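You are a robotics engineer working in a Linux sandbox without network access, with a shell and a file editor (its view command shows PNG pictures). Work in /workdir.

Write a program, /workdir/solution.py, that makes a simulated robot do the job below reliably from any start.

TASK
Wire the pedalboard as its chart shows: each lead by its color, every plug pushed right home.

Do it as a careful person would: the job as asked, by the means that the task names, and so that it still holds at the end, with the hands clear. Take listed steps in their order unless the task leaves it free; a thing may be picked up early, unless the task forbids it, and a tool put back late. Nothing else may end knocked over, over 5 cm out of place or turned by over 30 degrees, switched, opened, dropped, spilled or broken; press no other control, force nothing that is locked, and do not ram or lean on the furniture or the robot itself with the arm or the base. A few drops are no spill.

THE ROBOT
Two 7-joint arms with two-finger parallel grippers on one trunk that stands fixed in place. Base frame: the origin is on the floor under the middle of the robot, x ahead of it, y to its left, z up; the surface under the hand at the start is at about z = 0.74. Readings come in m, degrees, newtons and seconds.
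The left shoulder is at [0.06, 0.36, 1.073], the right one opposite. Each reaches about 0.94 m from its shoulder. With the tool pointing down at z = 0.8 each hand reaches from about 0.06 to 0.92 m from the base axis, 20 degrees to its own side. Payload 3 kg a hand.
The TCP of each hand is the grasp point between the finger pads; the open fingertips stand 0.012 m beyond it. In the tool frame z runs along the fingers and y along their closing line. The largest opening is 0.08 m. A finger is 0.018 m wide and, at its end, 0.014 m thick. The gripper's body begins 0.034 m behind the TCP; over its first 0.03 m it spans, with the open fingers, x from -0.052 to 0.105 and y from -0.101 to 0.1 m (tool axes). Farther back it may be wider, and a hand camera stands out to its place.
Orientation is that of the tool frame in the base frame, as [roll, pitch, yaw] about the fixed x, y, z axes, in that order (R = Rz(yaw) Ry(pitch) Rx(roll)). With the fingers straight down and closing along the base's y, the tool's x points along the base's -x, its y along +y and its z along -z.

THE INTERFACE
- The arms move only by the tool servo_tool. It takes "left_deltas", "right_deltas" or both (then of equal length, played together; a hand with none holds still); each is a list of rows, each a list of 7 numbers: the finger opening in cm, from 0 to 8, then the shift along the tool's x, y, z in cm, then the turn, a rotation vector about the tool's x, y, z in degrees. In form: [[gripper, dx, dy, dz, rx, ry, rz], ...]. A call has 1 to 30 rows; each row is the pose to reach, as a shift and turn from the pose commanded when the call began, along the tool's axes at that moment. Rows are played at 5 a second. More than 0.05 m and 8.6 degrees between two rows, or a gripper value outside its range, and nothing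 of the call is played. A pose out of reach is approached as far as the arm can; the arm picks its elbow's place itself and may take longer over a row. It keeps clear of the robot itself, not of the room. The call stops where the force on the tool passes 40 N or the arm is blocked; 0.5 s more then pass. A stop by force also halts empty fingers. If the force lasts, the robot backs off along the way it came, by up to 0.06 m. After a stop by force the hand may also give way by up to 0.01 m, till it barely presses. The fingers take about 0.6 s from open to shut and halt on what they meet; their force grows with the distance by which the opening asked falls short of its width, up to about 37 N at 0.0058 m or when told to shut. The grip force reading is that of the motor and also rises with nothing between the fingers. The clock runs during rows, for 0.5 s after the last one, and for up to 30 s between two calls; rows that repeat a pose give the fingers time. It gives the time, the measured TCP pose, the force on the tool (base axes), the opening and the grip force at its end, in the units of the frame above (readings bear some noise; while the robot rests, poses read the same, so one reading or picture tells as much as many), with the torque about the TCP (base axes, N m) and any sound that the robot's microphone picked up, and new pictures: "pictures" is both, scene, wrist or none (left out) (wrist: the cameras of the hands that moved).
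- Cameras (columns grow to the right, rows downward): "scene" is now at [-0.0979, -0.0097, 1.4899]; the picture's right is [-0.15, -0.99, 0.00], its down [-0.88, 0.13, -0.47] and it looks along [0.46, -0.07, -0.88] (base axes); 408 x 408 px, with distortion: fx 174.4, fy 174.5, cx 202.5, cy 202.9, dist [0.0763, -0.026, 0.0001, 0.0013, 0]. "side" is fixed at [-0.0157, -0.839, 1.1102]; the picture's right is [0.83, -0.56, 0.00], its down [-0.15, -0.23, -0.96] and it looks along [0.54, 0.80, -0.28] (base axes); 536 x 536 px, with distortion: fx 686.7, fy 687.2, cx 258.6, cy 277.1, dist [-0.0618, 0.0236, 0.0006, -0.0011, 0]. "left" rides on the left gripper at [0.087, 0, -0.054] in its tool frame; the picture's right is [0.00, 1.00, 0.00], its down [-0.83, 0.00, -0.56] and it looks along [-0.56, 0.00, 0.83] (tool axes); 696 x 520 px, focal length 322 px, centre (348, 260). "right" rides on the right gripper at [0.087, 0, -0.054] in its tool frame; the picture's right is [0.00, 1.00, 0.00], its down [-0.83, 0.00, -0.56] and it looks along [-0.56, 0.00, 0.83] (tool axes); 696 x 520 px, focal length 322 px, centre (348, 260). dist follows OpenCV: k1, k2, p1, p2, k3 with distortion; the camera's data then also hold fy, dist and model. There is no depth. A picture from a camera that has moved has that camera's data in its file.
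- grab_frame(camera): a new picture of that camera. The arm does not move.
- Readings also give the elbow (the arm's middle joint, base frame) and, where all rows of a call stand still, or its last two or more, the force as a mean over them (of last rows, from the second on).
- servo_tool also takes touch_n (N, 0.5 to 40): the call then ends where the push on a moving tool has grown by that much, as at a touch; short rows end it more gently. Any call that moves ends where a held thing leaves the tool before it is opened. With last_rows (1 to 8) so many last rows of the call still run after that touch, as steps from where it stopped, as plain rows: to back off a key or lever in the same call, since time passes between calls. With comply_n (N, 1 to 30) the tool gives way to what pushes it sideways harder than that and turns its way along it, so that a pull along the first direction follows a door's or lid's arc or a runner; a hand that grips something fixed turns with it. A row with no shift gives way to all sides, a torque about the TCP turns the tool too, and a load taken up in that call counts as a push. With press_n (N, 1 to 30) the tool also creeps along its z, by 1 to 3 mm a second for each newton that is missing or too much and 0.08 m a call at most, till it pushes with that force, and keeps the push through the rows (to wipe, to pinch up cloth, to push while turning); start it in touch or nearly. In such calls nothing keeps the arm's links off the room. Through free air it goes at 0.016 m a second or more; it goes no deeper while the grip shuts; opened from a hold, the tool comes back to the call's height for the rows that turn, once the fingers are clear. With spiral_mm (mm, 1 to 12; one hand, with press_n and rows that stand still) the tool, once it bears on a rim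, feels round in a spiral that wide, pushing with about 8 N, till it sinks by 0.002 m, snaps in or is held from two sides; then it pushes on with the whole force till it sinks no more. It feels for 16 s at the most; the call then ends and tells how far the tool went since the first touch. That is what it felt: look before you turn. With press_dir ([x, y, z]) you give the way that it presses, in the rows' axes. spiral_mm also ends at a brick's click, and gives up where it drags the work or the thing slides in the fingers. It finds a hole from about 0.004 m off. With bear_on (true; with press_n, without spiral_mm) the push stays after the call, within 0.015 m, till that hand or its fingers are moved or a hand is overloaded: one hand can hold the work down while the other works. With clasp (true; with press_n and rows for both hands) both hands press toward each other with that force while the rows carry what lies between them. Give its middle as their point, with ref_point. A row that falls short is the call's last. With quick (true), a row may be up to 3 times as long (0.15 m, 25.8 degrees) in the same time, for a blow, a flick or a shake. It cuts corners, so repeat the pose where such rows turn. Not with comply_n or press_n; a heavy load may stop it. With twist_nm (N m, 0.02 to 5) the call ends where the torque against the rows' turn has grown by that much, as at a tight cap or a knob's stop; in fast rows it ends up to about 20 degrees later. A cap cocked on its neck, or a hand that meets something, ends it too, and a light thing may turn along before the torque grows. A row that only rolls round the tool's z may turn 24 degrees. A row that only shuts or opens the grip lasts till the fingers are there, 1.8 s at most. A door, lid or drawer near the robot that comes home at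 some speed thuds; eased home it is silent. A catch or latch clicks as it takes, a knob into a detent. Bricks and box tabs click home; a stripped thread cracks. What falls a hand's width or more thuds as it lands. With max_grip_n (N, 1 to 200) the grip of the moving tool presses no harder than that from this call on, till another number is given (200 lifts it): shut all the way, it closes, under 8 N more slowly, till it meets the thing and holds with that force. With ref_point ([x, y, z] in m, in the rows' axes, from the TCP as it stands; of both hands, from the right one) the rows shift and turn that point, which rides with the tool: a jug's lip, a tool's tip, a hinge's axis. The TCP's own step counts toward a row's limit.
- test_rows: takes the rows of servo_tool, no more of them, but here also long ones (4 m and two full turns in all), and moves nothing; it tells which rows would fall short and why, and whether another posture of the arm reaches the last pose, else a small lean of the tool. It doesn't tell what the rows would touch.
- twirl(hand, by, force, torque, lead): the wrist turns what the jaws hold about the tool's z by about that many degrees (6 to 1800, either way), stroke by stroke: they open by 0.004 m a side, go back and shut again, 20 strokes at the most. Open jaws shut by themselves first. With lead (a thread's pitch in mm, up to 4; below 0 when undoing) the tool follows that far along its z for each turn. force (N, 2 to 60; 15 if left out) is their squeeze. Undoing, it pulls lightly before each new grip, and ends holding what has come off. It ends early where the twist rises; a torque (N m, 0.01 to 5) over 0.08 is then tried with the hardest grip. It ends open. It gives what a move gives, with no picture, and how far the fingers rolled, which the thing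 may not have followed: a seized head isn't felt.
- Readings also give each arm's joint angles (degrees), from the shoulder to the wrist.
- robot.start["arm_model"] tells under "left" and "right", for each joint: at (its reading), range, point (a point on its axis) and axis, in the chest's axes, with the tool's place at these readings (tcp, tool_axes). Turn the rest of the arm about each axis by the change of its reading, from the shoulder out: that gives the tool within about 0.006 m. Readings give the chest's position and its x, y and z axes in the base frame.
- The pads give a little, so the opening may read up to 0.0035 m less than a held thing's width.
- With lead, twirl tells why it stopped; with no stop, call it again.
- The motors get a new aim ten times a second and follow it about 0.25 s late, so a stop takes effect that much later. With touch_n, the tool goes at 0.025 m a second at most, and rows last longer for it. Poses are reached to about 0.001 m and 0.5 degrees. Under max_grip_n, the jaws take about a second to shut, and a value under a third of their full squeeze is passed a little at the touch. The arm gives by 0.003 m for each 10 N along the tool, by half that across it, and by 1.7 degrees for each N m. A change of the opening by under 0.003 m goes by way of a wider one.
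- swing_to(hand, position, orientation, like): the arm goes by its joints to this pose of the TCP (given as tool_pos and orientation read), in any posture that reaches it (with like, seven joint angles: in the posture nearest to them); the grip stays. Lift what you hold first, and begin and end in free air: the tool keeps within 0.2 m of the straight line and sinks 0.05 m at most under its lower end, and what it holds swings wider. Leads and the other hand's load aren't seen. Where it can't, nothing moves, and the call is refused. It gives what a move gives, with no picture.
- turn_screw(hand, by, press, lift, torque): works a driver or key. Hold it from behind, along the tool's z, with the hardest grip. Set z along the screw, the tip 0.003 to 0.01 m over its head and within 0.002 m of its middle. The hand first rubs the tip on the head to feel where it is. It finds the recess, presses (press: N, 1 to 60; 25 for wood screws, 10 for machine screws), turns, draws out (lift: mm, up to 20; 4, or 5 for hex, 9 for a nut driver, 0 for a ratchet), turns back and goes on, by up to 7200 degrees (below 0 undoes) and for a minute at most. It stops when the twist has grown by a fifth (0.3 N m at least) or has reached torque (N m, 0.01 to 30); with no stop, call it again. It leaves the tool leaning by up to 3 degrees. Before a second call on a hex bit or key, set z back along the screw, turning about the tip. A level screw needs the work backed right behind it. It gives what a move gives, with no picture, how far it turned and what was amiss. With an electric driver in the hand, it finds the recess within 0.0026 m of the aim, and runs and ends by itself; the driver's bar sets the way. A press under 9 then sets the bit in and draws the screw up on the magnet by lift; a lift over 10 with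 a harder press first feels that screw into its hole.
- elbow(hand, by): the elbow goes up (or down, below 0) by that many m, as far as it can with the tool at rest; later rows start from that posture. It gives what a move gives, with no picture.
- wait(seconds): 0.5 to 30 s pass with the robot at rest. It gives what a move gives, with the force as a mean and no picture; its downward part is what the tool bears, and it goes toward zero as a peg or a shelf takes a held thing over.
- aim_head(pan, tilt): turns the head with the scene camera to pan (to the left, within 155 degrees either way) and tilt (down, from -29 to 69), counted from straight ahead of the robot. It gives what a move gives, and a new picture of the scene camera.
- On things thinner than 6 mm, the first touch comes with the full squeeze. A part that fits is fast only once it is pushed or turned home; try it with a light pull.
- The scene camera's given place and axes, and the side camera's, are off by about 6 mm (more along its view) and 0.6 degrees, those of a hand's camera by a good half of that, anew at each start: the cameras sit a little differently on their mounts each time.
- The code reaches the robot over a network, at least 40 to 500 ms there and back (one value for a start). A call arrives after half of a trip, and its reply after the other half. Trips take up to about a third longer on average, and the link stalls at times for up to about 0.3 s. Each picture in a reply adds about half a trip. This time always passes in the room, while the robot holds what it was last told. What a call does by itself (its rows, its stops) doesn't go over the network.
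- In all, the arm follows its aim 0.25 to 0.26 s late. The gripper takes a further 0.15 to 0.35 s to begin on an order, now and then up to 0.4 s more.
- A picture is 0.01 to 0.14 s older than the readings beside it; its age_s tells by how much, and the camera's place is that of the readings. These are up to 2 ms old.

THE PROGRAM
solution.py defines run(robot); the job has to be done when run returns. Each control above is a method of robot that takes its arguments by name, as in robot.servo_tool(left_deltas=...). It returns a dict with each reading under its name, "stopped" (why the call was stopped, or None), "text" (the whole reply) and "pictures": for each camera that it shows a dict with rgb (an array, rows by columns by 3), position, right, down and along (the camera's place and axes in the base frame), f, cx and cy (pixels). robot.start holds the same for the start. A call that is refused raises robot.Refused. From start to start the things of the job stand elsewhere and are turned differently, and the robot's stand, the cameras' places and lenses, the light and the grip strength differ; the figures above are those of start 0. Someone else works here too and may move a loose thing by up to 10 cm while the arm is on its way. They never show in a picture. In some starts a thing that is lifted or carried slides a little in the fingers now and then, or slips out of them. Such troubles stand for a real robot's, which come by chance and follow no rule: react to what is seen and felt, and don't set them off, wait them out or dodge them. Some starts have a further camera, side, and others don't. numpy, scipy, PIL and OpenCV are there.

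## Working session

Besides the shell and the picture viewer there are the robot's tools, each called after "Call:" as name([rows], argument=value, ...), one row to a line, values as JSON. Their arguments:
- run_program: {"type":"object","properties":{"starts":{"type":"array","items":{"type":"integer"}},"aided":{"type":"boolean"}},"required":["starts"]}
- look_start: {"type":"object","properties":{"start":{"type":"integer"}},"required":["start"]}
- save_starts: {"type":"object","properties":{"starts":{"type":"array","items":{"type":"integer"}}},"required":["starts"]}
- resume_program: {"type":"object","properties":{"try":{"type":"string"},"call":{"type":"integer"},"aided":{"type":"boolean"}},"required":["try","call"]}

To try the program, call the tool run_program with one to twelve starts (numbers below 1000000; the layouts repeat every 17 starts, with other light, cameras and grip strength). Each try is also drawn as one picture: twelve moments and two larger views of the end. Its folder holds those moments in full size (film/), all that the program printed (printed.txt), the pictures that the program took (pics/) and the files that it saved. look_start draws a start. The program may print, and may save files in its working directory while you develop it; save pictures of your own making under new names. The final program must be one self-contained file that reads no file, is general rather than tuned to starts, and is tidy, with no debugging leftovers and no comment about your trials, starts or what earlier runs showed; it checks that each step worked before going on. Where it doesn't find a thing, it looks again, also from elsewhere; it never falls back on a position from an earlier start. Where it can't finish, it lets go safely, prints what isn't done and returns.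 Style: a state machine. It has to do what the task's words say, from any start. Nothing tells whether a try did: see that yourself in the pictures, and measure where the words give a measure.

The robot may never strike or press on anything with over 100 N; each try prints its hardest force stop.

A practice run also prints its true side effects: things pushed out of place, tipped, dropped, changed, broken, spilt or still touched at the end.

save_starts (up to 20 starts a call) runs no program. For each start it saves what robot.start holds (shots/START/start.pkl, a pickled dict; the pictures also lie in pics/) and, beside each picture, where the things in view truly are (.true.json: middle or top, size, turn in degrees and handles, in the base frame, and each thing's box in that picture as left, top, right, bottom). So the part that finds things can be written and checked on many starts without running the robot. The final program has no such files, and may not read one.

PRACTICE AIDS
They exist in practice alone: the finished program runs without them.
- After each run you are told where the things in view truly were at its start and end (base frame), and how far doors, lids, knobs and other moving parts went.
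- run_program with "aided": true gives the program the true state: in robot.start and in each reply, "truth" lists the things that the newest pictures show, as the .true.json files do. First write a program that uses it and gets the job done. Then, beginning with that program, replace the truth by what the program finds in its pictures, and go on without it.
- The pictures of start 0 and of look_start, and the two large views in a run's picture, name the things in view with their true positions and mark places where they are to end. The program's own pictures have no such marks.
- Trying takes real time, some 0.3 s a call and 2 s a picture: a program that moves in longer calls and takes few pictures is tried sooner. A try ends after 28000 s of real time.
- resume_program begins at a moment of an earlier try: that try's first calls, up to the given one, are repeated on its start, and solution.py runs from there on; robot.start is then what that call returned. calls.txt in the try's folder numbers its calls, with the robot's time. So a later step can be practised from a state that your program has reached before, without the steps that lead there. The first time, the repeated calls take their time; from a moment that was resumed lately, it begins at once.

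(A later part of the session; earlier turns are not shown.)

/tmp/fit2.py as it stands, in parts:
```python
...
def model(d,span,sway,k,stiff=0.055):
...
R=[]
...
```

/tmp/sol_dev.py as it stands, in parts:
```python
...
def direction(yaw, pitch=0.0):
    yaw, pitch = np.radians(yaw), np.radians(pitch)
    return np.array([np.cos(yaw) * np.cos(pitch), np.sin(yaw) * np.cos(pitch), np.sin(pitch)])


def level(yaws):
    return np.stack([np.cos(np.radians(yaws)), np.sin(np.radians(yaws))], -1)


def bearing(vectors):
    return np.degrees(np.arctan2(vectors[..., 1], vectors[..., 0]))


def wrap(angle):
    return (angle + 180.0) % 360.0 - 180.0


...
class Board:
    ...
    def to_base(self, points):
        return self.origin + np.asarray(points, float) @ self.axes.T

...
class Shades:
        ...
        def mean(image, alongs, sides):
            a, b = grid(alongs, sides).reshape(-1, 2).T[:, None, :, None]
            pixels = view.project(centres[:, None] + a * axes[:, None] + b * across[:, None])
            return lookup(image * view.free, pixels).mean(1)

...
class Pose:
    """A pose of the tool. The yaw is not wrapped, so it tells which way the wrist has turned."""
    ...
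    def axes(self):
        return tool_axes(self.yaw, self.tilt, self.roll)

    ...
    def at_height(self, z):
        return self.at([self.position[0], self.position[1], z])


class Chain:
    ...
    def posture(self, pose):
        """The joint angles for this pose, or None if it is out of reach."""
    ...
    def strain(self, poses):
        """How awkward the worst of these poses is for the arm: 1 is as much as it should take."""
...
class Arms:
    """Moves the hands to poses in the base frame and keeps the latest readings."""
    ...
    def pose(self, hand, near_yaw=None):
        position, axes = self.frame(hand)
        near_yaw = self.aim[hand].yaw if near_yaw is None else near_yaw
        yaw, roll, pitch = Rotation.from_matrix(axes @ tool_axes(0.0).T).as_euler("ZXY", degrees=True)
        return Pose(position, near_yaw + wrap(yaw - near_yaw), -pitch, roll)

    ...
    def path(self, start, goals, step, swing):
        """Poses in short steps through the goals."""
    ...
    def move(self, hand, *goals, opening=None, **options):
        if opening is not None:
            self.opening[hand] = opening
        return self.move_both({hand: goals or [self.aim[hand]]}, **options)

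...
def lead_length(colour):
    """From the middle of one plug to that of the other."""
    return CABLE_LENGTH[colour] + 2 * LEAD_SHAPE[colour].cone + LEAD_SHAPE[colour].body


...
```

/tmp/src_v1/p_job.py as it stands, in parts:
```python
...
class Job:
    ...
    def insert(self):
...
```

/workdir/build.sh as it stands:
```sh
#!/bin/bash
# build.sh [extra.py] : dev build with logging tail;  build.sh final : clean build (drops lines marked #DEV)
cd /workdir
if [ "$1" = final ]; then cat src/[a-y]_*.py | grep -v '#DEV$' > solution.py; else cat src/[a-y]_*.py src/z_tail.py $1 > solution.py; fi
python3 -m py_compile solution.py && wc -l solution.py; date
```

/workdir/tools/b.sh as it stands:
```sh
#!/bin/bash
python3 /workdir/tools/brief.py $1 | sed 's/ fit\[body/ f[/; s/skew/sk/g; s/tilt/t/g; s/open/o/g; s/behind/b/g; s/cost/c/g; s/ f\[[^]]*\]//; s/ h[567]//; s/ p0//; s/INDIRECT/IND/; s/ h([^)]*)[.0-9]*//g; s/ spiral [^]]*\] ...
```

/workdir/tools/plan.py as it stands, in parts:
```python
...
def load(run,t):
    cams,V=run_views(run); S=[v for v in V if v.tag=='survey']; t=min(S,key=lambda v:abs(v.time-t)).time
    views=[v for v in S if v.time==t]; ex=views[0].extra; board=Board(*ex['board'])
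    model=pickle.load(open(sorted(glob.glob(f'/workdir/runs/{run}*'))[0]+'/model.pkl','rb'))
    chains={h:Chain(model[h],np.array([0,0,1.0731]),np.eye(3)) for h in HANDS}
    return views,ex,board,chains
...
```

```bash
cd /workdir; ls runs/020_start62/pics runs/021_start62/pics; python3 - <<'E'
import cv2,glob,numpy as np
ims=[cv2.resize(cv2.imread(f),(560,560),interpolation=cv2.INTER_CUBIC) for r in ('020','021') for f in sorted(glob.glob(f'/workdir/runs/{r}_start62/pics/*scene.png'))[-1:]]
ims.append(cv2.resize(cv2.imread('/workdir/runs/019_start62/film/04_230s.png'),(560,560)))
cv2.imwrite('/workdir/view/a.png',np.hstack(ims))
E
```

```text
runs/020_start62/pics:
075_scene.json
075_scene.png
076_side.json
076_side.png

runs/021_start62/pics:
078_left.json
078_left.png
080_scene.json
080_scene.png
081_side.json
081_side.png
```

View /workdir/view/a.png

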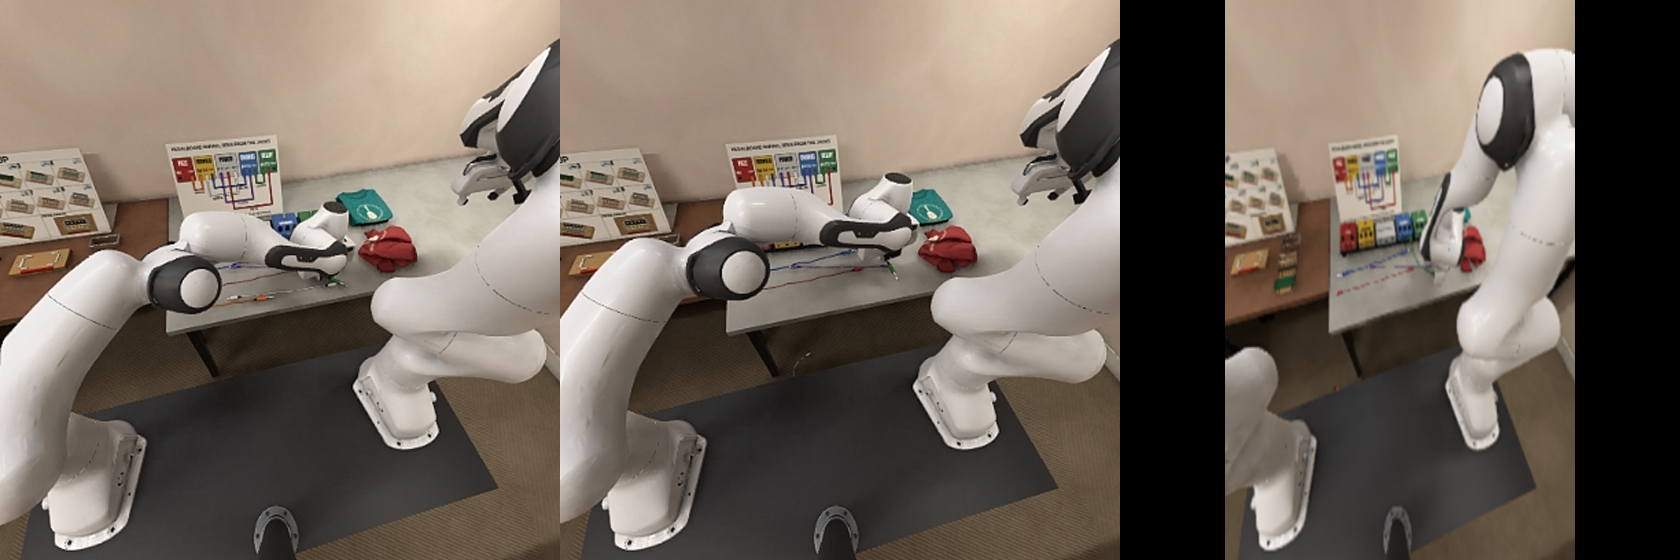

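```bash
cd /workdir; cat > solution.py <<'E'
import cv2, numpy as np
def run(robot):
    robot.grab_frame(camera='left')
    robot.grab_frame(camera='scene')
    for g in (2.4, 1.8, 1.2, 0.6, 0.0):
        r = robot.servo_tool(left_deltas=[[g, 0, 0, 0, 0, 0, 0]], pictures='both')
        print(g, r['left_grip_width'], r['left_wrist_force'], r.get('heard'), r['time'])
E
```

```text
(no output)
```

Call:
resume_program(try="019_start62", call=54)

```text
start 62: the program ran to its end; ended at 182 s after 7 calls; force stops 0; side effects: green lead is still touched; picture: runs/022_start62/film.png
truly, at the start (base frame, m): orange lead middle [0.405, 0.037, 0.744]; orange plug middle [0.411, 0.162, 0.747], turned -2.0 degrees; orange plug middle [0.397, -0.087, 0.747], turned 176.0 degrees; white lead middle [0.411, -0.158, 0.743]; white plug middle [0.423, 0.013, 0.745], turned 175.0 degrees; white plug middle [0.4, -0.329, 0.745], turned -3.0 degrees; blue lead middle [0.573, -0.034, 0.743]; blue plug middle [0.56, 0.155, 0.747], turned 140.0 degrees; blue plug middle [0.587, -0.223, 0.747], turned 146.0 degrees; red lead middle [0.489, -0.026, 0.743]; red plug middle [0.483, 0.18, 0.745], turned -179.0 degrees; red plug middle [0.496, -0.232, 0.745], turned 3.0 degrees; green lead middle [0.522, 0.004, 0.744]; green plug middle [0.522, 0.129, 0.747], turned 180.0 degrees; green plug middle [0.523, -0.121, 0.747], turned 0.0 degrees; purple lead middle [0.523, -0.174, 0.743]
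truly, at the end (base frame, m): orange lead middle [0.405, 0.037, 0.744]; orange plug middle [0.411, 0.162, 0.747], turned -2.0 degrees; orange plug middle [0.397, -0.087, 0.747], turned 176.0 degrees; white lead middle [0.408, -0.157, 0.743]; white plug middle [0.421, 0.014, 0.746], turned -3.0 degrees; white plug middle [0.367, -0.321, 0.745], turned 154.0 degrees; blue lead middle [0.573, -0.034, 0.743]; blue plug middle [0.56, 0.155, 0.747], turned 140.0 degrees; blue plug middle [0.587, -0.223, 0.747], turned 146.0 degrees; red lead middle [0.489, -0.026, 0.743]; red plug middle [0.483, 0.18, 0.745], turned -179.0 degrees; red plug middle [0.496, -0.232, 0.745], turned 3.0 degrees; green lead middle [0.503, -0.284, 0.761]; green plug middle [0.616, -0.259, 0.786], turned 84.0 degrees; green plug middle [0.393, -0.333, 0.747], turned 112.0 degrees; purple lead middle [0.523, -0.174, 0.743]
2.4 0.0235 [0.1, 0.6, -0.5] None 176.3
1.8 0.0176 [0.3, 0.0, 0.0] None 177.8
1.2 0.0116 [-1.4, -0.3, -0.4] None 179.0
0.6 0.0054 [-0.4, -0.4, 0.2] None 180.5
0.0 0.0031 [-0.5, -0.3, -0.4] None 181.9
```

```bash
cd /workdir; cp /tmp/sol_019.py solution.py; cat > /tmp/land.py <<'E'
import re,glob,sys,numpy as np
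JY=[256,194,149,118,87,38,0,-38,-87,-118,-149,-194,-225,-256]
rows=[]
for run in sorted(glob.glob('/workdir/runs/%s_*'%sys.argv[1])):
    txt=open(run+'/log.txt').read().split('== approach')
    for i,b in enumerate(txt):
        m=re.search(r'>> (\w+) (\w+) (\d+) True',b); v=re.search(r'via \[(.*?)\] tail \[(.*?)\] (-?\d+) .* low \[(.*?)\] (\S+)',b)
        if m and v and 'push_home' in b and 'conveyed True' in b:
            via=list(map(float,v[1].split())); pred=list(map(float,v[2].split())); low=list(map(float,v[4].split())); j=int(m[3])
            k=re.search(r'\n\s+%s (\d+) \(d(\S+) y(\S+) h\S+ yaw(\S+) p\S+ s(\S+)\)'%m[2],b)
            if k and (len(sys.argv)<3 or m[2] in sys.argv[2]): rows.append('%s %2d %s via %4.0f %4.0f %3.0f low %4.0f %4.0f %3s pred %4.0f %4.0f got %4.0f %4.0f %4.0f s%s %s'%(m[2],j,m[1][0],via[0],via[1]-JY[j],via[2],low[0],low[1]-JY[j],v[5],pred[0],pred[1]-JY[j],-float(k[2]),float(k[3])-JY[j],(float(k[4])+180)%360-180,k[5],run[-2:]))
print('\n'.join(sorted(rows)))
E
python3 /tmp/land.py 019 green,orange,blue
```

```text
blue  4 l via -191 -220 396 low -100   30  70 pred -211 -272 got -299  -26  -73 s0.50 62
blue  4 l via -191 -220 396 low -100   30  70 pred -211 -272 got -299  -27  -73 s0.51 62
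blue  4 l via -191 -220 396 low -100   30  70 pred -211 -272 got -299  -28  -75 s0.50 62
blue  4 r via -160 -236 396 low -160   30  90 pred -159 -286 got -199 -259 -101 s1.00 59
blue  4 r via -177  103  95 low -120   -7  50 pred -157 -286 got -170 -274  -98 s1.00 58
blue  4 r via -191 -160 396 low -100   90  70 pred -217 -231 got -191 -231 -150 s0.99 51
blue  4 r via -191 -220 396 low -100   30  70 pred -210 -270 got -294  -31  -58 s0.55 62
blue  4 r via -191 -310 396 low -100  -60  70 pred -192 -279 got -210 -256 -104 s1.00 52
blue  8 l via -140  176 396 low -140  -90 -90 pred -155  250 got -107  261   61 s1.00 56
blue  8 l via -160  176 396 low -160  -90 -90 pred -160  251 got -135  264   71 s1.00 65
blue  8 l via -160  176 396 low -160  -90 -90 pred -160  251 got -137  263   72 s1.00 50
blue  8 l via -160  176 396 low -160  -90 -90 pred -160  252 got -149  264   77 s1.00 67
blue  8 l via -175  -32  95 low -200  -73 -44 pred -212  251 got -229  248  105 s1.00 64
green 10 l via -166  -68 266 low -120   60  70 pred -194 -133 got -209  -98 -133 s1.00 50
green 10 l via -166  -68 266 low -120   60  70 pred -195 -132 got -210  -96 -135 s0.95 67
green 10 l via -166  -68 266 low -120   60  70 pred -195 -133 got -205 -102 -132 s0.98 65
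green 10 r via -100 -106 266 low -100   30  90 pred -195 -132 got -186 -123 -121 s0.95 64
green 10 r via -120 -105 266 low -120   30  90 pred -197 -132 got -170 -141 -112 s0.94 51
green 10 r via -120 -106 266 low -120   30  90 pred -194 -132 got -212  -97 -145 s0.97 51
green 10 r via -166  -68 266 low -120   60  70 pred -194 -132 got -205 -101 -131 s0.96 62
green 10 r via -166  -68 266 low -120   60  70 pred -196 -132 got -201 -108 -129 s0.96 59
green 10 r via -206  -38 266 low -160   90  70 pred -226 -106 got -225  -70 -146 s0.97 56
green 10 r via -206  -67 266 low -160   60  70 pred -212 -109 got -222  -77 -146 s1.00 52
green 10 r via -206  -68 266 low -160   60  70 pred -215 -114 got -221  -77 -144 s1.00 52
green 10 r via -206  -68 266 low -160   60  70 pred -215 -114 got -225  -69 -149 s1.00 52
green 11 l via -160  136 266 low -160    0 -90 pred -195  132 got -186  120  117 s1.00 58
orange  1 l via -186  -68 266 low -140   60  70 pred -203 -124 got -215  -85 -143 s1.00 58
orange  1 l via -186  -68 266 low -140   60  70 pred -203 -124 got -217  -83 -141 s1.00 64
orange  1 l via -186  -68 266 low -140   60  70 pred -204 -124 got -214  -85 -137 s1.00 65
orange  1 l via -194   44  95 low -160   46  38 pred -218 -110 got -232  -64 -152 s1.00 56
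orange  1 r via -172   72  95 low -120   46  40 pred -205 -123 got -219  -91 -139 s1.00 59
orange  1 r via -186  -68 266 low -140   60  70 pred -203 -123 got -219  -79 -144 s0.98 67
orange  1 r via -186  -68 266 low -140   60  70 pred -204 -124 got -215  -85 -141 s1.00 50
orange  1 r via -194   48  95 low -136   24  39 pred -215 -112 got -226  -73 -144 s1.00 52
orange  1 r via -206  -67 266 low -160   60  70 pred -215 -113 got -226  -76 -146 s1.00 51
```

```bash
cd /workdir; tools/b.sh 019_start52 170;  tools/b.sh 019_start64 170; sed -n 26,62p runs/019_start51/log.txt | cut -c1-260
```

```text
##### 019_start52
 64: R green 10 IND (d54 y286 yaw78 s0.98) [rake sk0 t24 o0 b43 z16 c4.5] cable 0.80 [-1. -0.5 0.] RAKE
 115: L green 11 (d133 y62 yaw-93 s1.00) [sk0 z17 c1.5] shut 12.6 lifted False 12.2 over 0.00 [0.9 0. -0.2] PUT_BACK FAILED
 167: R green 10 IND (d122 y293 yaw91 s0.99) [cable sk0 z15 c6.1] cable 0.82 [-0.5 0. 0.] shut 3.5 LAY_DOWN place [-90. 285.] 70.0 3.1
 229: R green 10 (d94 y287 yaw78 s0.99) [sk-24 z14 c1.3] down True [0.9 0.5 12.8] [-0.1 -0.1 1.1] FAILED
 267: R green 10 (d94 y286 yaw78 s0.98) [sk-34 z14 c1.4] shut 12.4 P31/15*
 380: L green 11 (d222 y-226 yaw-146 s1.00) [sk0 z14 c0.0] !! swing refused left it found no way there; nothing moved !! move failed in move swing None {'left': array([4.
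 403: L green 11 (d221 y-225 yaw-146 s1.00) [sk0 z15 c3.0] !! swing refused left it found no way there; nothing moved !! move failed in move swing None {'left': array([5.
 424: L green 11 (d221 y-226 yaw-146 s1.00) [sk0 z15 c6.0] !! swing refused left it found no way there; nothing moved !! move failed in move swing None {'left': array([6.
 446: R green 10 (d15 y-149 h46 yaw0 s0.00) [seated sk0 z50 c0.0] shut 12.3 P30/22*
 531: L green 11 (d221 y-226 yaw-144 s1.00) [sk0 z14 c0.0] !! swing refused left it found no way there; nothing moved !! move failed in move swing None {'left': array([4.
 551: L green 11 (d221 y-226 yaw-144 s1.00) [sk0 z15 c3.0] !! swing refused left it found no way there; nothing moved !! move failed in move swing None {'left': array([4.
 !! swing refused left it found no way there; nothing moved 574: L green 11 (d221 y-226 yaw-144 s1.00) [sk0 z15 c6.0] !! swing refused left it found no way there; nothing
 595: R green 10 (d15 y-149 h46 yaw0 s0.00) [seated sk0 z50 c0.0] shut 12.3 P30/19*
 685: L green 11 (d225 y-218 yaw-149 s1.00) [sk-12 z14 c0.5] !! swing refused left it found no way there; nothing moved !! move failed in move swing None {'left': array([
 703: L green 11 (d225 y-218 yaw-149 s1.00) [sk64 z15 c2.8] shut 11.9 P31/14*
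 783: R purple 9 (d145 y-192 yaw-103 s0.99) [sk0 z15 c0.1] shut 9.6 P9/22*
 889: R purple 5 (d126 y153 yaw88 s1.00) [sk0 z14 c1.3] shut 9.6 P10/22*
 959: R red 6 (d124 y222 yaw113 s0.99) [sk0 z14 c0.8] shut 9.3 P10/18*
 1080: R red 6 (d12 y0 h46 yaw0 s0.00) [seated sk0 z50 c0.0] shut 9.9 P10/26*
 1189: R red 12 (d206 y-320 yaw-99 s0.97) [sk0 z14 c0.0] shut 9.6 P10/20*
 1262: R blue 4 (d139 y291 yaw82 s1.00) [sk0 z14 c0.0] shut 12.1 P31/19*
 1389: L blue 8 (d210 y-169 yaw-104 s1.00) [sk-51 z14 c2.1] shut 12.3 GIVE_UP_JACK LAY_DOWN place [-180. -150.] -50.0 1.5
 1462: L blue 8 (d182 y-152 yaw-73 s1.00) [sk0 z15 c0.0] shut 12.2 P30/13*
 1535: L white 7 (d267 y-147 yaw-113 s0.97) [sk0 z15 c0.0] !! swing refused left it found no way there; nothing moved shut 9.5 P10/21*
 1616: R white 3 (d171 y181 yaw71 s0.99) [sk0 z15 c0.0] shut 9.5 P9/20*
 1685: R orange 1 (d193 y245 yaw76 s1.00) [sk0 z14 c0.0] shut 12.3 P30/14*
 1764: L orange 2 (d226 y121 yaw-144 s1.00) [sk0 z14 c0.0] shut 12.3 P31/12*
 end 1839
##### 019_start64
 56: R green 10 (d121 y268 yaw92 s0.94) [sk0 z14 c0.0] shut 12.5 P31/18*
 160: L green 10 (d15 y-149 h46 yaw0 s0.00) [seated sk0 z50 c0.0] shut 12.0 P30/19*
 216: L green 11 (d219 y-229 yaw-143 s0.97) [sk-64 z14 c2.6] !! swing refused left it found no way there; nothing moved !! move failed in move swing None {'left': array([
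 233: L green 11 (d219 y-230 yaw-143 s0.97) [sk-64 z14 c5.6] !! swing refused left it found no way there; nothing moved !! move failed in move swing None {'left': array([
 251: L green 11 IND (d218 y-229 yaw-143 s0.97) [cable sk-51 z14 c6.7] !! swing refused left it found no way there; nothing moved !! move failed in move swing None {'left
 269: L green 10 (d15 y-149 h46 yaw0 s0.00) [seated sk0 z50 c0.0] shut 12.2 sp P30/14*
 328: L green 11 (d244 y-164 yaw-173 s1.00) [sk34 z14 c1.9] shut 12.5 P31/15*
 401: R purple 5 (d72 y149 yaw95 s1.00) [sk64 t14 o68 b-3 z16 c2.9] shut 9.7 P9/22*
 503: L purple 5 (d12 y38 h46 yaw0 s0.00) [seated sk0 z50 c0.0] shut 9.8 P9/23*
 589: L purple 9 IND (d155 y-224 yaw-88 s0.98) [cable sk0 z14 c4.6] !! swing refused left it found no way there; nothing moved cable 0.60 [0. 0. 0.] shut 2.6 LAY_DOWN pla
 637: L purple 9 (d171 y-195 yaw-75 s0.99) [sk0 z14 c0.0] shut 9.9 P9/21*
 703: L blue 8 (d175 y-126 yaw-88 s1.00) [sk0 z14 c0.0] shut 12.0 P31/19*
 772: R blue 4 (d229 y161 yaw105 s1.00) [sk0 z14 c0.0] shut 12.4 P30/16*
 841: R white 3 (d222 y15 yaw132 s0.96) [sk12 z17 c3.2] shut 9.9 LAY_DOWN place [-180. 45.] 90.0 0.7
 891: R red 6 (d158 y183 yaw105 s0.97) [sk0 z14 c0.0] shut 9.5 P10/18*
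 1004: R red 12 (d120 y-333 yaw-80 s0.97) [sk-43 z14 c1.7] shut 9.8 P10/23*
 1074: R white 7 (d179 y55 yaw97 s1.00) [sk0 z14 c0.0] shut 9.9 P10/19*
 1172: R white 3 (d116 y232 yaw78 s0.94) [sk0 z14 c0.0] shut 9.6 P10/18*
 1236: L orange 1 (d234 y-33 yaw-83 s1.00) [sk0 z14 c0.0] shut 12.2 P31/20*
 1322: L orange 2 (d217 y111 yaw-141 s1.00) [sk0 z14 c0.0] shut 11.9 P31/15*
 end 1388
   via [-120.  -254.8  265.8] tail [-199.3 -281.5] -110 0.94 0.01 c2.2  low [-120. -119.] 90
   conveyed True 12.5 [ 0.1 -0.2 -0.7]
== line_up t=128
   !! move failed in move line_up None {'right': array([-0.1, -0.8, 40.3, -0.2, -0.3,  0.4])} {'right': array([ 164.,  -22., -128.,  158.,   68.,  -33.,  -36.])}
   jacks [[5, 6, 7, 8, 9, 11, 12, 13]] 0.18 [ 0.3 -0.4 -0.1] 0.02
== give_up_jack t=129
   !! move failed in move give_up_jack None {'right': array([34.7, -3.2,  2.3,  0. , -0.4,  0.1])} {'right': array([ 163.,  -19., -124.,  164.,   65.,  -33.,  -28.])}
== lay_down t=132
   place [-130.   30.] 90.0 2.4
   via [-206.4  -70.5  265.8] tail [-221.6 -128.4] -130 0.94 0.02 c3.2 pinned low [-160.    57.1] 70
   !! move failed in move convey None {'right': array([   0.9, -177.1,  126.8,  -90.1,   -0. ,   -0.1])} {'right': array([ 165.,    9., -135.,  142.,  163.,  -25., -132.])}
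   conveyed False 12.5 [-0.4  0.1 -0.9]
== put_back t=138
   !! move failed in move put_back None {'right': array([ -39.2, -165.9,   -1.2,  -20.1,   -0.1,    0. ])} {'right': array([ 164.,  -12., -113.,  132.,  130.,  -33., -104.])}
   !! move failed in move set_down None {'right': array([  0.2,  -2.1, 169.3,   0. ,   0.2,   0.5])} {'right': array([ 164.,  -18., -111.,  137.,  112.,  -33.,  -86.])}
== failed t=148
== withdraw t=148
   !! move failed in move withdraw None {'right': array([-1.6, -1.8, 20.1,  0.5,  0.1,  0.4])} {'right': array([ 165.,  -20., -112.,  140.,  104.,  -32.,  -78.])}
   risen False over 0.00
== survey t=153
   jacks [[0, 1, 2, 3, 4, 5], [8, 9, 10, 11, 12, 13]] 0.18 [-0.2  0.2 -0.1] -0.08
   seats {}
   order ['green', 'purple', 'red', 'blue', 'white', 'orange']
   green 10 (d46 y-1 h6 yaw9 p0 s1.00) 1.9 [body skew0 tilt14 open27 behind2 z15 cost0.5]
   green 11 (d46 y-1 h6 yaw9 p0 s1.00) 3.6 [body skew0 tilt14 open27 behind2 z15 cost0.5]
   green 10 (d262 y-80 h6 yaw-156 p0 s0.99) 1.9 [body skew0 tilt4 open27 behind2 z14 cost0.0]
   green 11 (d262 y-80 h6 yaw-156 p0 s0.99) 3.7 [body skew0 tilt4 open27 behind2 z14 cost0.0]
== approach t=163
  >> right green 10 True (d46 y-1 h6 yaw9 p0 s1.00) [body skew0 tilt14 open27 behind2 z15 cost0.5]
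== measure_plug t=174
   fit (d45 y-0 h7 yaw9 p-2 s1.00) [body skew0 tilt22 open27 behind2 z16 cost0.6]
== take t=178
   down False [ 0.8 -0.7  0.8] [ 0.8  0.4 -0.1]
   shut 12.2 [  2.    0.    9.9 -24.1] [0.  0.  0.2]
== lift t=188
   lifted True 12.2 over 0.00 [-0.2 -0.1 -0.6]
   hold [  1.2  -0.4  11.4 -22. ] 0.86
```

```bash
cd /workdir; python3 - <<'E'
import sys; sys.path.insert(0,'tools')
from plan import *
import re
for run in sorted(glob.glob('runs/01[5-9]_*')):
    txt=open(run+'/log.txt').read()
    if 'refused' not in txt: continue
    views,ex,board,chains=load(run[5:],0)
    for b in txt.split('== approach')[1:]:
        m=re.search(r'>> (\w+) (\w+) (\d+) \w+ \(d(\S+) y(\S+) h\S+ yaw(\S+) .*\[(\w+) skew(\S+) tilt\S+ open\S+ behind(\S+)',b)
        head=b.split('==')[0]
        if 'refused' in head:
            yaw=float(m[6])+board.yaw; p=board.to_base([-float(m[4])/1000,float(m[5])/1000,-0.04])-float(m[9])/1000*direction(yaw); yaw-=float(m[8])
            top=Pose(p+0.07*direction(yaw),yaw,-15.).at_height(TRAVEL_Z); j=chains[m[1]].posture(top); wr=top.position-WRIST_LENGTH*top.axes[:,2]
            print(run[5:].replace('start',''),m[1][0],m[2],top.position[:2]*1000,'yaw %.0f'%yaw,'J',None if j is None else np.round(j),'s%.2f'%chains[m[1]].strain([top]),'FAIL' if 'move failed' in head else '',re.findall(r"array\(\[(.*?)\]",head)[1:2])
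E
grep -n "12[0-9]\.\|1[01][0-9]\.\| 9[0-9]\.\| 8[0-9]\." runs/019_start51/calls.txt | head -20 | tr '\n' ';'
```

```text
015_0 r orange [275.3 214.5] yaw 93 J [ 72.  31.  -1. 100.  -6.  63. -19.] s1.03  []
015_0 l white [ 297.9 -268.8] yaw -106 J [ 72.  40.  -1.  84.  -8.  68. -30.] s1.07  []
015_0 l purple [ 359.6 -361.1] yaw -141 J [ 72.  64.  -3.  44. -12.  78. -67.] s0.80 FAIL [' 50.,  71.,  50.,  45., -60.,  88., -51.']
015_10 r orange [328.8 331.4] yaw 180 J [ 74.  44.  -3.  82. -16.  50. -99.] s1.15  []
015_3 r orange [276.1 358.1] yaw 138 J [ 78.  54.  -2.  61. -12.  73. -57.] s1.44 FAIL [' 30.,  67.,  70.,  76., -66.,  93., -15.']
015_3 r orange [260.  333.8] yaw 161 J [ 79.  43.  -3.  81. -15.  58. -75.] s1.69 FAIL [' 25.,  66.,  73.,  87., -72.,  90., -32.']
015_3 r orange [255.3 311.7] yaw 180 J [ 79.  37.  -3.  94. -17.  47. -91.] s1.69 FAIL [' 51.,  34.,  26., 100., -36.,  58., -60.']
015_3 r orange [256.3 294.7] yaw 196 J [  78.   33.   -4.  102.  -18.   39. -107.] s1.56 FAIL [' 48.,  31.,  27., 106., -39.,  50., -75.']
015_3 r orange [276.8 359.8] yaw 136 J [ 78.  55.  -2.  59. -11.  74. -55.] s1.42 FAIL [' 33.,  61.,  62.,  76., -58.,  89., -16.']
015_3 r orange [260.4 335.9] yaw 160 J [ 79.  44.  -3.  80. -15.  59. -74.] s1.68 FAIL [' 26.,  62.,  68.,  87., -68.,  86., -31.']
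015_3 r orange [305.4 329.4] yaw 138 J [ 75.  49.  -3.  71. -13.  68. -59.] s1.24 FAIL [' 31.,  65.,  66.,  75., -66.,  89., -27.']
015_3 r orange [256.3 312.9] yaw 179 J [ 79.  37.  -3.  93. -17.  48. -91.] s1.69 FAIL [' 50.,  33.,  27., 100., -36.,  58., -58.']
015_3 r orange [312.9 322.8] yaw 137 J [ 75.  48.  -3.  72. -13.  67. -58.] s1.17 FAIL [' 31.,  66.,  66.,  75., -67.,  89., -30.']
015_7 l green [ 324.7 -282.7] yaw -140 J [ 73.  40.  -3.  86. -14.  60. -62.] s1.06  []
015_8 r orange [309.7 298.4] yaw 88 J [ 71.  49.  -1.  69.  -4.  76. -17.] s0.87  []
015_8 l white [ 294.4 -233.1] yaw -105 J [ 72.  34.  -1.  95.  -9.  64. -30.] s1.02  []
015_8 l green [ 228.4 -241.2] yaw -175 J [ 80.  26.  -3. 112. -20.  42. -82.] s1.59 FAIL [' 51.,  23.,  25., 115., -33.,  52., -55.']
015_8 l green [ 269.4 -238.4] yaw -175 J [ 76.  27.  -3. 110. -20.  42. -86.] s1.33  []
016_30 l blue [ 323.2 -251.9] yaw -95 J [ 69.  40.  -1.  85.  -6.  69. -24.] s0.77  []
016_30 r orange [270.5 215.1] yaw 83 J [ 71.  31.  -0.  99.  -3.  64. -10.] s0.99  []
017_32 r orange [332.2 346.3] yaw 119 J [ 73.  61.  -2.  49.  -9.  81. -45.] s0.90 FAIL [' 47.,  62.,  44.,  59., -47.,  87., -25.']
018_49 r blue [296.2 244. ] yaw 90 J [ 71.  37.  -1.  90.  -5.  68. -17.] s0.92  []
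019_51 l white [ 308.6 -275.2] yaw -91 J [ 71.  44.  -1.  79.  -5.  72. -19.] s0.88  []
019_51 r orange [290.2 213.6] yaw 81 J [ 69.  32.  -0.  98.  -3.  65. -11.] s0.83  []
019_52 l green [ 336.4 -335.7] yaw -137 J [ 73.  53.  -3.  63. -12.  70. -61.] s0.98 FAIL [' 36.,  72.,  68.,  64., -73.,  92., -37.']
019_52 l green [ 337.2 -334.6] yaw -137 J [ 73.  53.  -3.  64. -12.  70. -61.] s0.98 FAIL [' 40.,  61.,  52.,  68., -56.,  84., -37.']
019_52 l green [ 337.3 -335.6] yaw -137 J [ 73.  53.  -3.  63. -12.  70. -61.] s0.98 FAIL [' 40.,  63.,  54.,  66., -59.,  85., -37.']
019_52 l green [ 339.  -337.3] yaw -135 J [ 73.  54.  -3.  61. -12.  72. -59.] s0.95 FAIL [' 38.,  70.,  64.,  63., -69.,  90., -37.']
019_52 l green [ 339.  -337.3] yaw -135 J [ 73.  54.  -3.  61. -12.  72. -59.] s0.95 FAIL [' 38.,  70.,  64.,  62., -68.,  90., -37.']
019_52 l green [ 339.  -337.3] yaw -135 J [ 73.  54.  -3.  61. -12.  72. -59.] s0.95 FAIL [' 38.,  69.,  63.,  63., -68.,  90., -37.']
019_52 l green [ 340.3 -335.8] yaw -128 J [ 72.  56.  -2.  58. -11.  75. -53.] s0.90 FAIL [' 42.,  64.,  53.,  62., -57.,  87., -32.']
019_52 l white [ 312.8 -284.4] yaw -104 J [ 72.  45.  -1.  77.  -8.  71. -30.] s0.95  []
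019_59 l green [ 332.1 -319.7] yaw -121 J [ 72.  52.  -2.  65. -10.  73. -47.] s0.93 FAIL [' 40.,  56.,  47.,  73., -48.,  82., -28.']
019_59 l green [ 342.4 -302.5] yaw -122 J [ 71.  48.  -2.  71. -11.  70. -48.] s0.85  []
019_59 l blue [ 333.1 -276. ] yaw -93 J [ 69.  45.  -1.  75.  -6.  73. -23.] s0.71  []
019_59 l white [ 317.3 -314.2] yaw -89 J [ 71.  53.  -1.  61.  -4.  80. -18.] s0.82  []
019_62 l green [ 374.8 -335.9] yaw -165 J [ 71.  50.  -3.  70. -15.  59. -88.] s0.78  []
019_64 l green [ 287.  -352.3] yaw -84 J [ 73.  66.  -1.  38.  -2.  91. -11.] s0.98 FAIL [' 44.,  62.,  48.,  62., -41.,  89.,  10.']
019_64 l green [ 287.  -353.3] yaw -84 J [ 73.  67.  -1.  36.  -2.  92. -11.] s0.98 FAIL [' 43.,  62.,  50.,  62., -42.,  89.,  10.']
019_64 l green [ 311.3 -327.9] yaw -97 J [ 72.  56.  -1.  56.  -6.  81. -24.] s0.92 FAIL [' 42.,  62.,  51.,  64., -47.,  88.,  -5.']
019_64 l purple [ 345.  -312.9] yaw -93 J [ 69.  56.  -1.  57.  -5.  81. -23.] s0.62  []
30:30 80.7 s servo_tool;31:31 81.7 s servo_tool;32:32 84.7 s servo_tool;33:33 87.1 s servo_tool;34:34 91.2 s servo_tool;35:35 115.6 s servo_tool;36:36 128.4 s servo_tool;37:37 129.3 s servo_tool;336:336 1100.9 s servo_tool;337:337 1103.5 s servo_tool;338:338 1105.9 s servo_tool;339:339 1107.0 s servo_tool;340:340 1108.0 s servo_tool;341:341 1109.0 s servo_tool;342:342 1112.4 s servo_tool;343:343 1116.0 s servo_tool;344:344 1117.0 s servo_tool;345:345 1118.0 s servo_tool;346:346 1119.0 s servo_tool;347:347 1120.8 s servo_tool;
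```

```bash
cd /workdir; cat > /tmp/r51.py <<'E'
def run(robot):
    import pickle
    robot.start['pictures'] = {h: robot.grab_frame(camera=h)['pictures'][h] for h in HANDS}
    robot.start.setdefault('arm_model', MODEL)
    arms = Arms(robot); hand = 'right'; arms.opening[hand] = 0.0
    board = Board(*BOARD); a = arms.aim[hand]
    P = lambda x, y, h, yaw: Pose(board.to_base([x, y, h - JACK_HEIGHT]), board.yaw + yaw, a.tilt)
    print(a, arms.reading['right_joint angles'])
    way = [P(-0.1, 0.149, 0.266, a.yaw - board.yaw), P(-0.12, -0.2548, 0.266, 90), P(-0.12, -0.119, 0.095, 90), P(-0.076, -0.149, 0.095, 0)]
    poses = arms.path(a, way, 0.02, 7.0)
    for i in range(0, len(poses), 4):
        ok = arms.move(hand, *poses[i:i + 4], step=0.021, swing=7.1)
        j = arms.chains[hand].posture(poses[min(i + 3, len(poses) - 1)])
        print(ok, arms.pose(hand).position * 1000, round(arms.pose(hand).yaw), np.round(arms.reading['right_joint angles']), None if j is None else np.round(j))
E
python3 - <<'E'
import pickle
L=pickle.load(open('/workdir/runs/019_start51/views.pkl','rb')); b=[l for l in L if l['tag']=='lift'][0]['extra']['board']
m=pickle.load(open('/workdir/runs/019_start51/model.pkl','rb'))
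open('/tmp/r51.py','a').write('\nBOARD=%r\nMODEL=%r\n'%(tuple(map(float,b)),m))
E
./build.sh /tmp/r51.py
```

```text
2128 solution.py
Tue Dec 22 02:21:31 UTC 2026
```

Call:
resume_program(try="019_start51", call=34)

```text
start 51: the program ran to its end; ended at 108 s after 16 calls; force stops 0; side effects: green lead a is still touched; picture: runs/023_start51/film.png
truly, at the start (base frame, m): orange lead middle [0.287, 0.031, 0.744]; orange plug middle [0.281, 0.156, 0.747], turned 3.0 degrees; orange plug middle [0.292, -0.093, 0.747], turned -178.0 degrees; white lead middle [0.316, -0.12, 0.743]; white plug middle [0.32, 0.051, 0.745], turned 178.0 degrees; white plug middle [0.314, -0.291, 0.745], turned 0.0 degrees; blue lead middle [0.352, -0.054, 0.743]; blue plug middle [0.347, 0.136, 0.747], turned 140.0 degrees; blue plug middle [0.357, -0.243, 0.747], turned 135.0 degrees; red lead middle [0.39, -0.17, 0.743]; red plug middle [0.373, 0.036, 0.745], turned -176.0 degrees; red plug middle [0.408, -0.375, 0.745], turned 6.0 degrees; green lead middle [0.482, -0.056, 0.746]; green plug middle [0.477, 0.069, 0.747], turned 1.0 degrees; green plug middle [0.494, -0.18, 0.747], turned -170.0 degrees; purple lead middle [0.468, -0.186, 0.743]
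truly, at the end (base frame, m): orange lead middle [0.287, 0.031, 0.744]; orange plug middle [0.281, 0.156, 0.747], turned 3.0 degrees; orange plug middle [0.292, -0.093, 0.747], turned -178.0 degrees; white lead middle [0.316, -0.12, 0.743]; white plug middle [0.32, 0.051, 0.745], turned 178.0 degrees; white plug middle [0.314, -0.291, 0.745], turned 0.0 degrees; blue lead middle [0.352, -0.054, 0.743]; blue plug middle [0.347, 0.136, 0.747], turned 128.0 degrees; blue plug middle [0.357, -0.243, 0.747], turned 143.0 degrees; red lead middle [0.381, -0.17, 0.743]; red plug middle [0.371, 0.034, 0.746], turned 162.0 degrees; red plug middle [0.407, -0.374, 0.746], turned 10.0 degrees; green lead middle [0.354, -0.282, 0.789]; green plug middle [0.444, -0.237, 0.825], turned -92.0 degrees; green plug middle [0.335, -0.389, 0.748], turned -174.0 degrees; purple lead middle [0.447, -0.172, 0.743]
Pose(position=array([0.5, 0.1, 0.8]), yaw=np.float64(32.54083308058665), tilt=np.float64(24.10003252755975), roll=np.float64(0.09128340999614794)) [57.9, 26.4, -14.1, 133.0, -16.4, -2.4, 30.5]
True [459.6  61.1 909.3] 33 [ 59.  15. -14. 136. -17.   7.  30.] [ 50.  14.  -6. 136. -26.   8.  37.]
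True [444.4  61.  986.8] 33 [ 60.   3. -13. 137. -17.  18.  30.] [ 48.   3.  -1. 137. -19.  18.  31.]
True [ 435.     4.2 1005.4] 40 [ 59.  -7. -16. 146. -10.  17.  11.] [ 43.  -7.   0. 146.  -5.  17.   8.]
True [ 425.9  -72.9 1005.1] 50 [ 61. -18. -25. 156.  -4.  17. -12.] [ 41. -16.  -3. 156.  14.  18. -24.]
True [ 417.1 -149.1 1006. ] 61 [ 60. -30. -36. 163.  -8.  23. -29.] [ 35. -25.  -5. 162.  25.  25. -52.]
True [ 410.2 -226.8 1005.7] 71 [ 54. -41. -44. 165. -13.  33. -47.] [ 22. -32.  -6. 164.  28.  37. -76.]
True [ 401.5 -303.1 1006. ] 81 [ 47. -49. -52. 164. -18.  47. -64.] [  5. -33.  -5. 163.  28.  50. -99.]
True [ 398.3 -316.6  975.1] 86 [ 48. -47. -58. 164. -20.  45. -72.] [   3.  -28.   -4.  164.   30.   48. -109.]
True [ 399.6 -265.3  912.6] 86 [ 65. -34. -69. 167. -18.  26. -71.] [  14.  -17.   -4.  165.   43.   33. -113.]
True [ 403.5 -217.6  850.2] 86 [101. -25. -96. 166.  -8.   8. -74.] [  22.   -1.   -0.  160.   66.   24. -127.]
True [ 414.8 -213.8  833.9] 66 [ 120.  -22. -109.  167.    3.   -8.  -61.] [  27.    5.    1.  156.   91.   15. -127.]
True [ 427.8 -222.4  835.7] 38 [ 137.  -19. -117.  167.   22.  -20.  -44.] [  35.    8.   -5.  150.  122.    5. -129.]
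True [ 440.3 -233.6  834.8] 10 [ 160.  -19. -129.  162.   51.  -28.  -35.] [ -38.   14.   44.  150. -121.    8.  113.]
True [ 446.9 -237.3  834.9] -3 [ 164.  -23. -129.  156.   70.  -33.  -39.] [ -50.   16.   58.  152. -109.   17.  113.]
```

```bash
cd /workdir; cat > /tmp/fit3.py <<'E'
exec(open('/tmp/fit2.py').read().split('def model')[0])
# good tows only (tail trails), and turned landings
T=[]
for n,c,j,start,via,t,got,yaw in D:
    if n.startswith('019') or abs(t[1])>400: continue
    if c=='green' and j==10 or (c=='green' and start[3]>0): continue
    goal=np.array([-0.076,JY[j]/1000,0.095,0]); T.append((n,c,j,np.array([start,np.r_[via,start[3]/2],goal]),np.array([-t[0],t[1]])/1000,got))
import subprocess
for l in subprocess.run('python3 /tmp/land.py 019 green,orange,blue',shell=True,capture_output=True,text=True).stdout.splitlines():
    w=l.split(); c,j=w[0],int(w[1]); y0=JY[j]
    if float(w[6])<200 or float(w[15])<-280: continue
    hi=np.array([float(w[4])/1000,(float(w[5])+y0)/1000,float(w[6])/1000,float(w[10])]); lo=np.array([float(w[8])/1000,(float(w[9])+y0)/1000,0.095,float(w[10])])
    T.append(('L'+w[-1],c,j,np.array([hi,lo,[-0.076,y0/1000,0.095,0]]),hi[:2]-0.055*level(hi[3]),np.array([float(w[15]),float(w[16])+y0])))
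def model(d,span,sway,k,k2,stiff=0.055):
    _,c,j,way,p,_=d; way=np.vstack([way,way[-1]+[0,0,-0.049,0],way[-1]+[0.06,0,-0.049,0]]); leash=lead_length(c)-stiff; far=0; hp=way[0]
    for leg,share in itertools.product(range(4),np.linspace(.125,1,8)):
        h=(1-share)*way[leg]+share*way[leg+1]; a=h[:2]-stiff*level(h[3]); back=h[3]+180
        if h[2]>0.88*leash: continue
        dist=np.linalg.norm(p-a); reach=0.97*np.sqrt(leash**2-h[2]**2); ang=np.clip(wrap(bearing(p-a)-back),-sway,sway)
        r=np.clip(dist,span*reach,reach); ang*=np.exp(-(k*max(r-dist,0)+k2*max(dist-r,0))/leash)
        p=a+r*level(back+ang); far=min(far,p[0])
    return p*1000,far*1000
for grp in (('green','orange'),('blue',)):
    S=[d for d in T if d[1] in grp]; R=[]
    for P in itertools.product((0.83,0.9,0.97),(50,60,70,80,90),(0,1,2,3),(0,0.3)):
        e=np.array([np.linalg.norm(model(d,*P)[0]-d[5]) for d in S]); R.append((np.median(e),np.mean(np.minimum(e,80)),*P))
    for r in sorted(R,key=lambda r:r[1])[:5]: print(grp,len(S),['%.2f'%v for v in r])
    b=sorted(R,key=lambda r:r[1])[0]
    if len(grp)==2:
      for d in S:
        if d[1]=='green': print(d[0][-6:],d[2],d[3][1,:2]*1000,round(d[3][1,3]),'got',d[5],'mod',*model(d,*b[2:]))
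E
python3 /tmp/fit3.py
```

```text
Traceback (most recent call last):
  File "/tmp/fit3.py", line 1, in <module>
    exec(open('/tmp/fit2.py').read().split('def model')[0])
    ~~~~^^^^^^^^^^^^^^^^^^^^^^^^^^^^^^^^^^^^^^^^^^^^^^^^^^^
  File "<string>", line 7, in <module>
FileNotFoundError: [Errno 2] No such file or directory: '/workdir/runs/020_start62/log.txt'
```

```bash
cd /workdir; for r in runs/02[0-3]_*; do touch $r/log.txt; done; python3 /tmp/fit3.py
```

```text
('green', 'orange') 44 ['15.58', '26.29', '0.97', '90.00', '3.00', '0.30']
('green', 'orange') 44 ['14.83', '26.51', '0.97', '90.00', '3.00', '0.00']
('green', 'orange') 44 ['14.83', '26.68', '0.97', '80.00', '3.00', '0.00']
('green', 'orange') 44 ['15.58', '26.74', '0.97', '80.00', '3.00', '0.30']
('green', 'orange') 44 ['15.79', '27.13', '0.97', '80.00', '2.00', '0.30']
/015_0 11 [ -96.6 -157.4] -26 got [-153.  -41.] mod [-203.1  -87.6] -222.50110194348943
016_23 11 [-200. -280.] -46 got [-194.  -87.] mod [-228.2 -130.3] -268.34883892927746
017_23 11 [-200. -280.] -48 got [-180.  -80.] mod [-227.2 -127.9] -266.3524695418573
017_24 11 [-200. -280.] -49 got [-192.  -84.] mod [-227.2 -128. ] -266.4063754174627
017_28 11 [-160. -240.] -42 got [-122.  -24.] mod [-209.3  -95.9] -232.95383308907486
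018_38 11 [-160. -240.] -46 got [-190.  -80.] mod [-210.1  -96.9] -234.23538509616273
018_40 11 [-200. -240.] -48 got [-186.  -81.] mod [-216.4 -106.7] -245.48361702080612
018_44 11 [ -75.9 -113.7] -46 got [-147.  -51.] mod [-184.9  -68.3] -194.89878972320295
L50 10 [-120.  -89.] 70 got [-209. -247.] mod [-212.3 -242.8] -238.12342261937437
L67 10 [-120.  -89.] 70 got [-210. -245.] mod [-212.3 -242.8] -238.12342261937437
L65 10 [-120.  -89.] 70 got [-205. -251.] mod [-212.3 -242.8] -238.12342261937437
L64 10 [-100. -119.] 90 got [-186. -272.] mod [-181.2 -277.9] -189.8075371857555
L51 10 [-120. -119.] 90 got [-170. -290.] mod [-181.3 -277.8] -189.8638483991738
L51 10 [-120. -119.] 90 got [-212. -246.] mod [-181.3 -277.8] -189.86329907159714
L62 10 [-120.  -89.] 70 got [-205. -250.] mod [-212.3 -242.8] -238.12342261937437
L59 10 [-120.  -89.] 70 got [-201. -257.] mod [-212.3 -242.8] -238.12342261937437
L56 10 [-160.  -59.] 70 got [-225. -219.] mod [-227.4 -214.6] -266.73683015781677
L52 10 [-160.  -89.] 70 got [-222. -226.] mod [-222.6 -225.1] -257.19969732506246
L52 10 [-160.  -89.] 70 got [-221. -226.] mod [-222.5 -225.2] -257.0275771012306
L52 10 [-160.  -89.] 70 got [-225. -218.] mod [-222.5 -225.2] -257.0275771012306
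L58 11 [-160. -194.] -90 got [-186.  -74.] mod [-199.3  -83.1] -216.46840232995703
('blue',) 7 ['26.22', '25.43', '0.83', '90.00', '0.00', '0.30']
('blue',) 7 ['27.27', '25.58', '0.83', '90.00', '1.00', '0.30']
('blue',) 7 ['27.97', '25.73', '0.83', '90.00', '2.00', '0.30']
('blue',) 7 ['27.97', '25.88', '0.83', '90.00', '3.00', '0.30']
('blue',) 7 ['26.40', '26.23', '0.90', '90.00', '0.00', '0.30']
```

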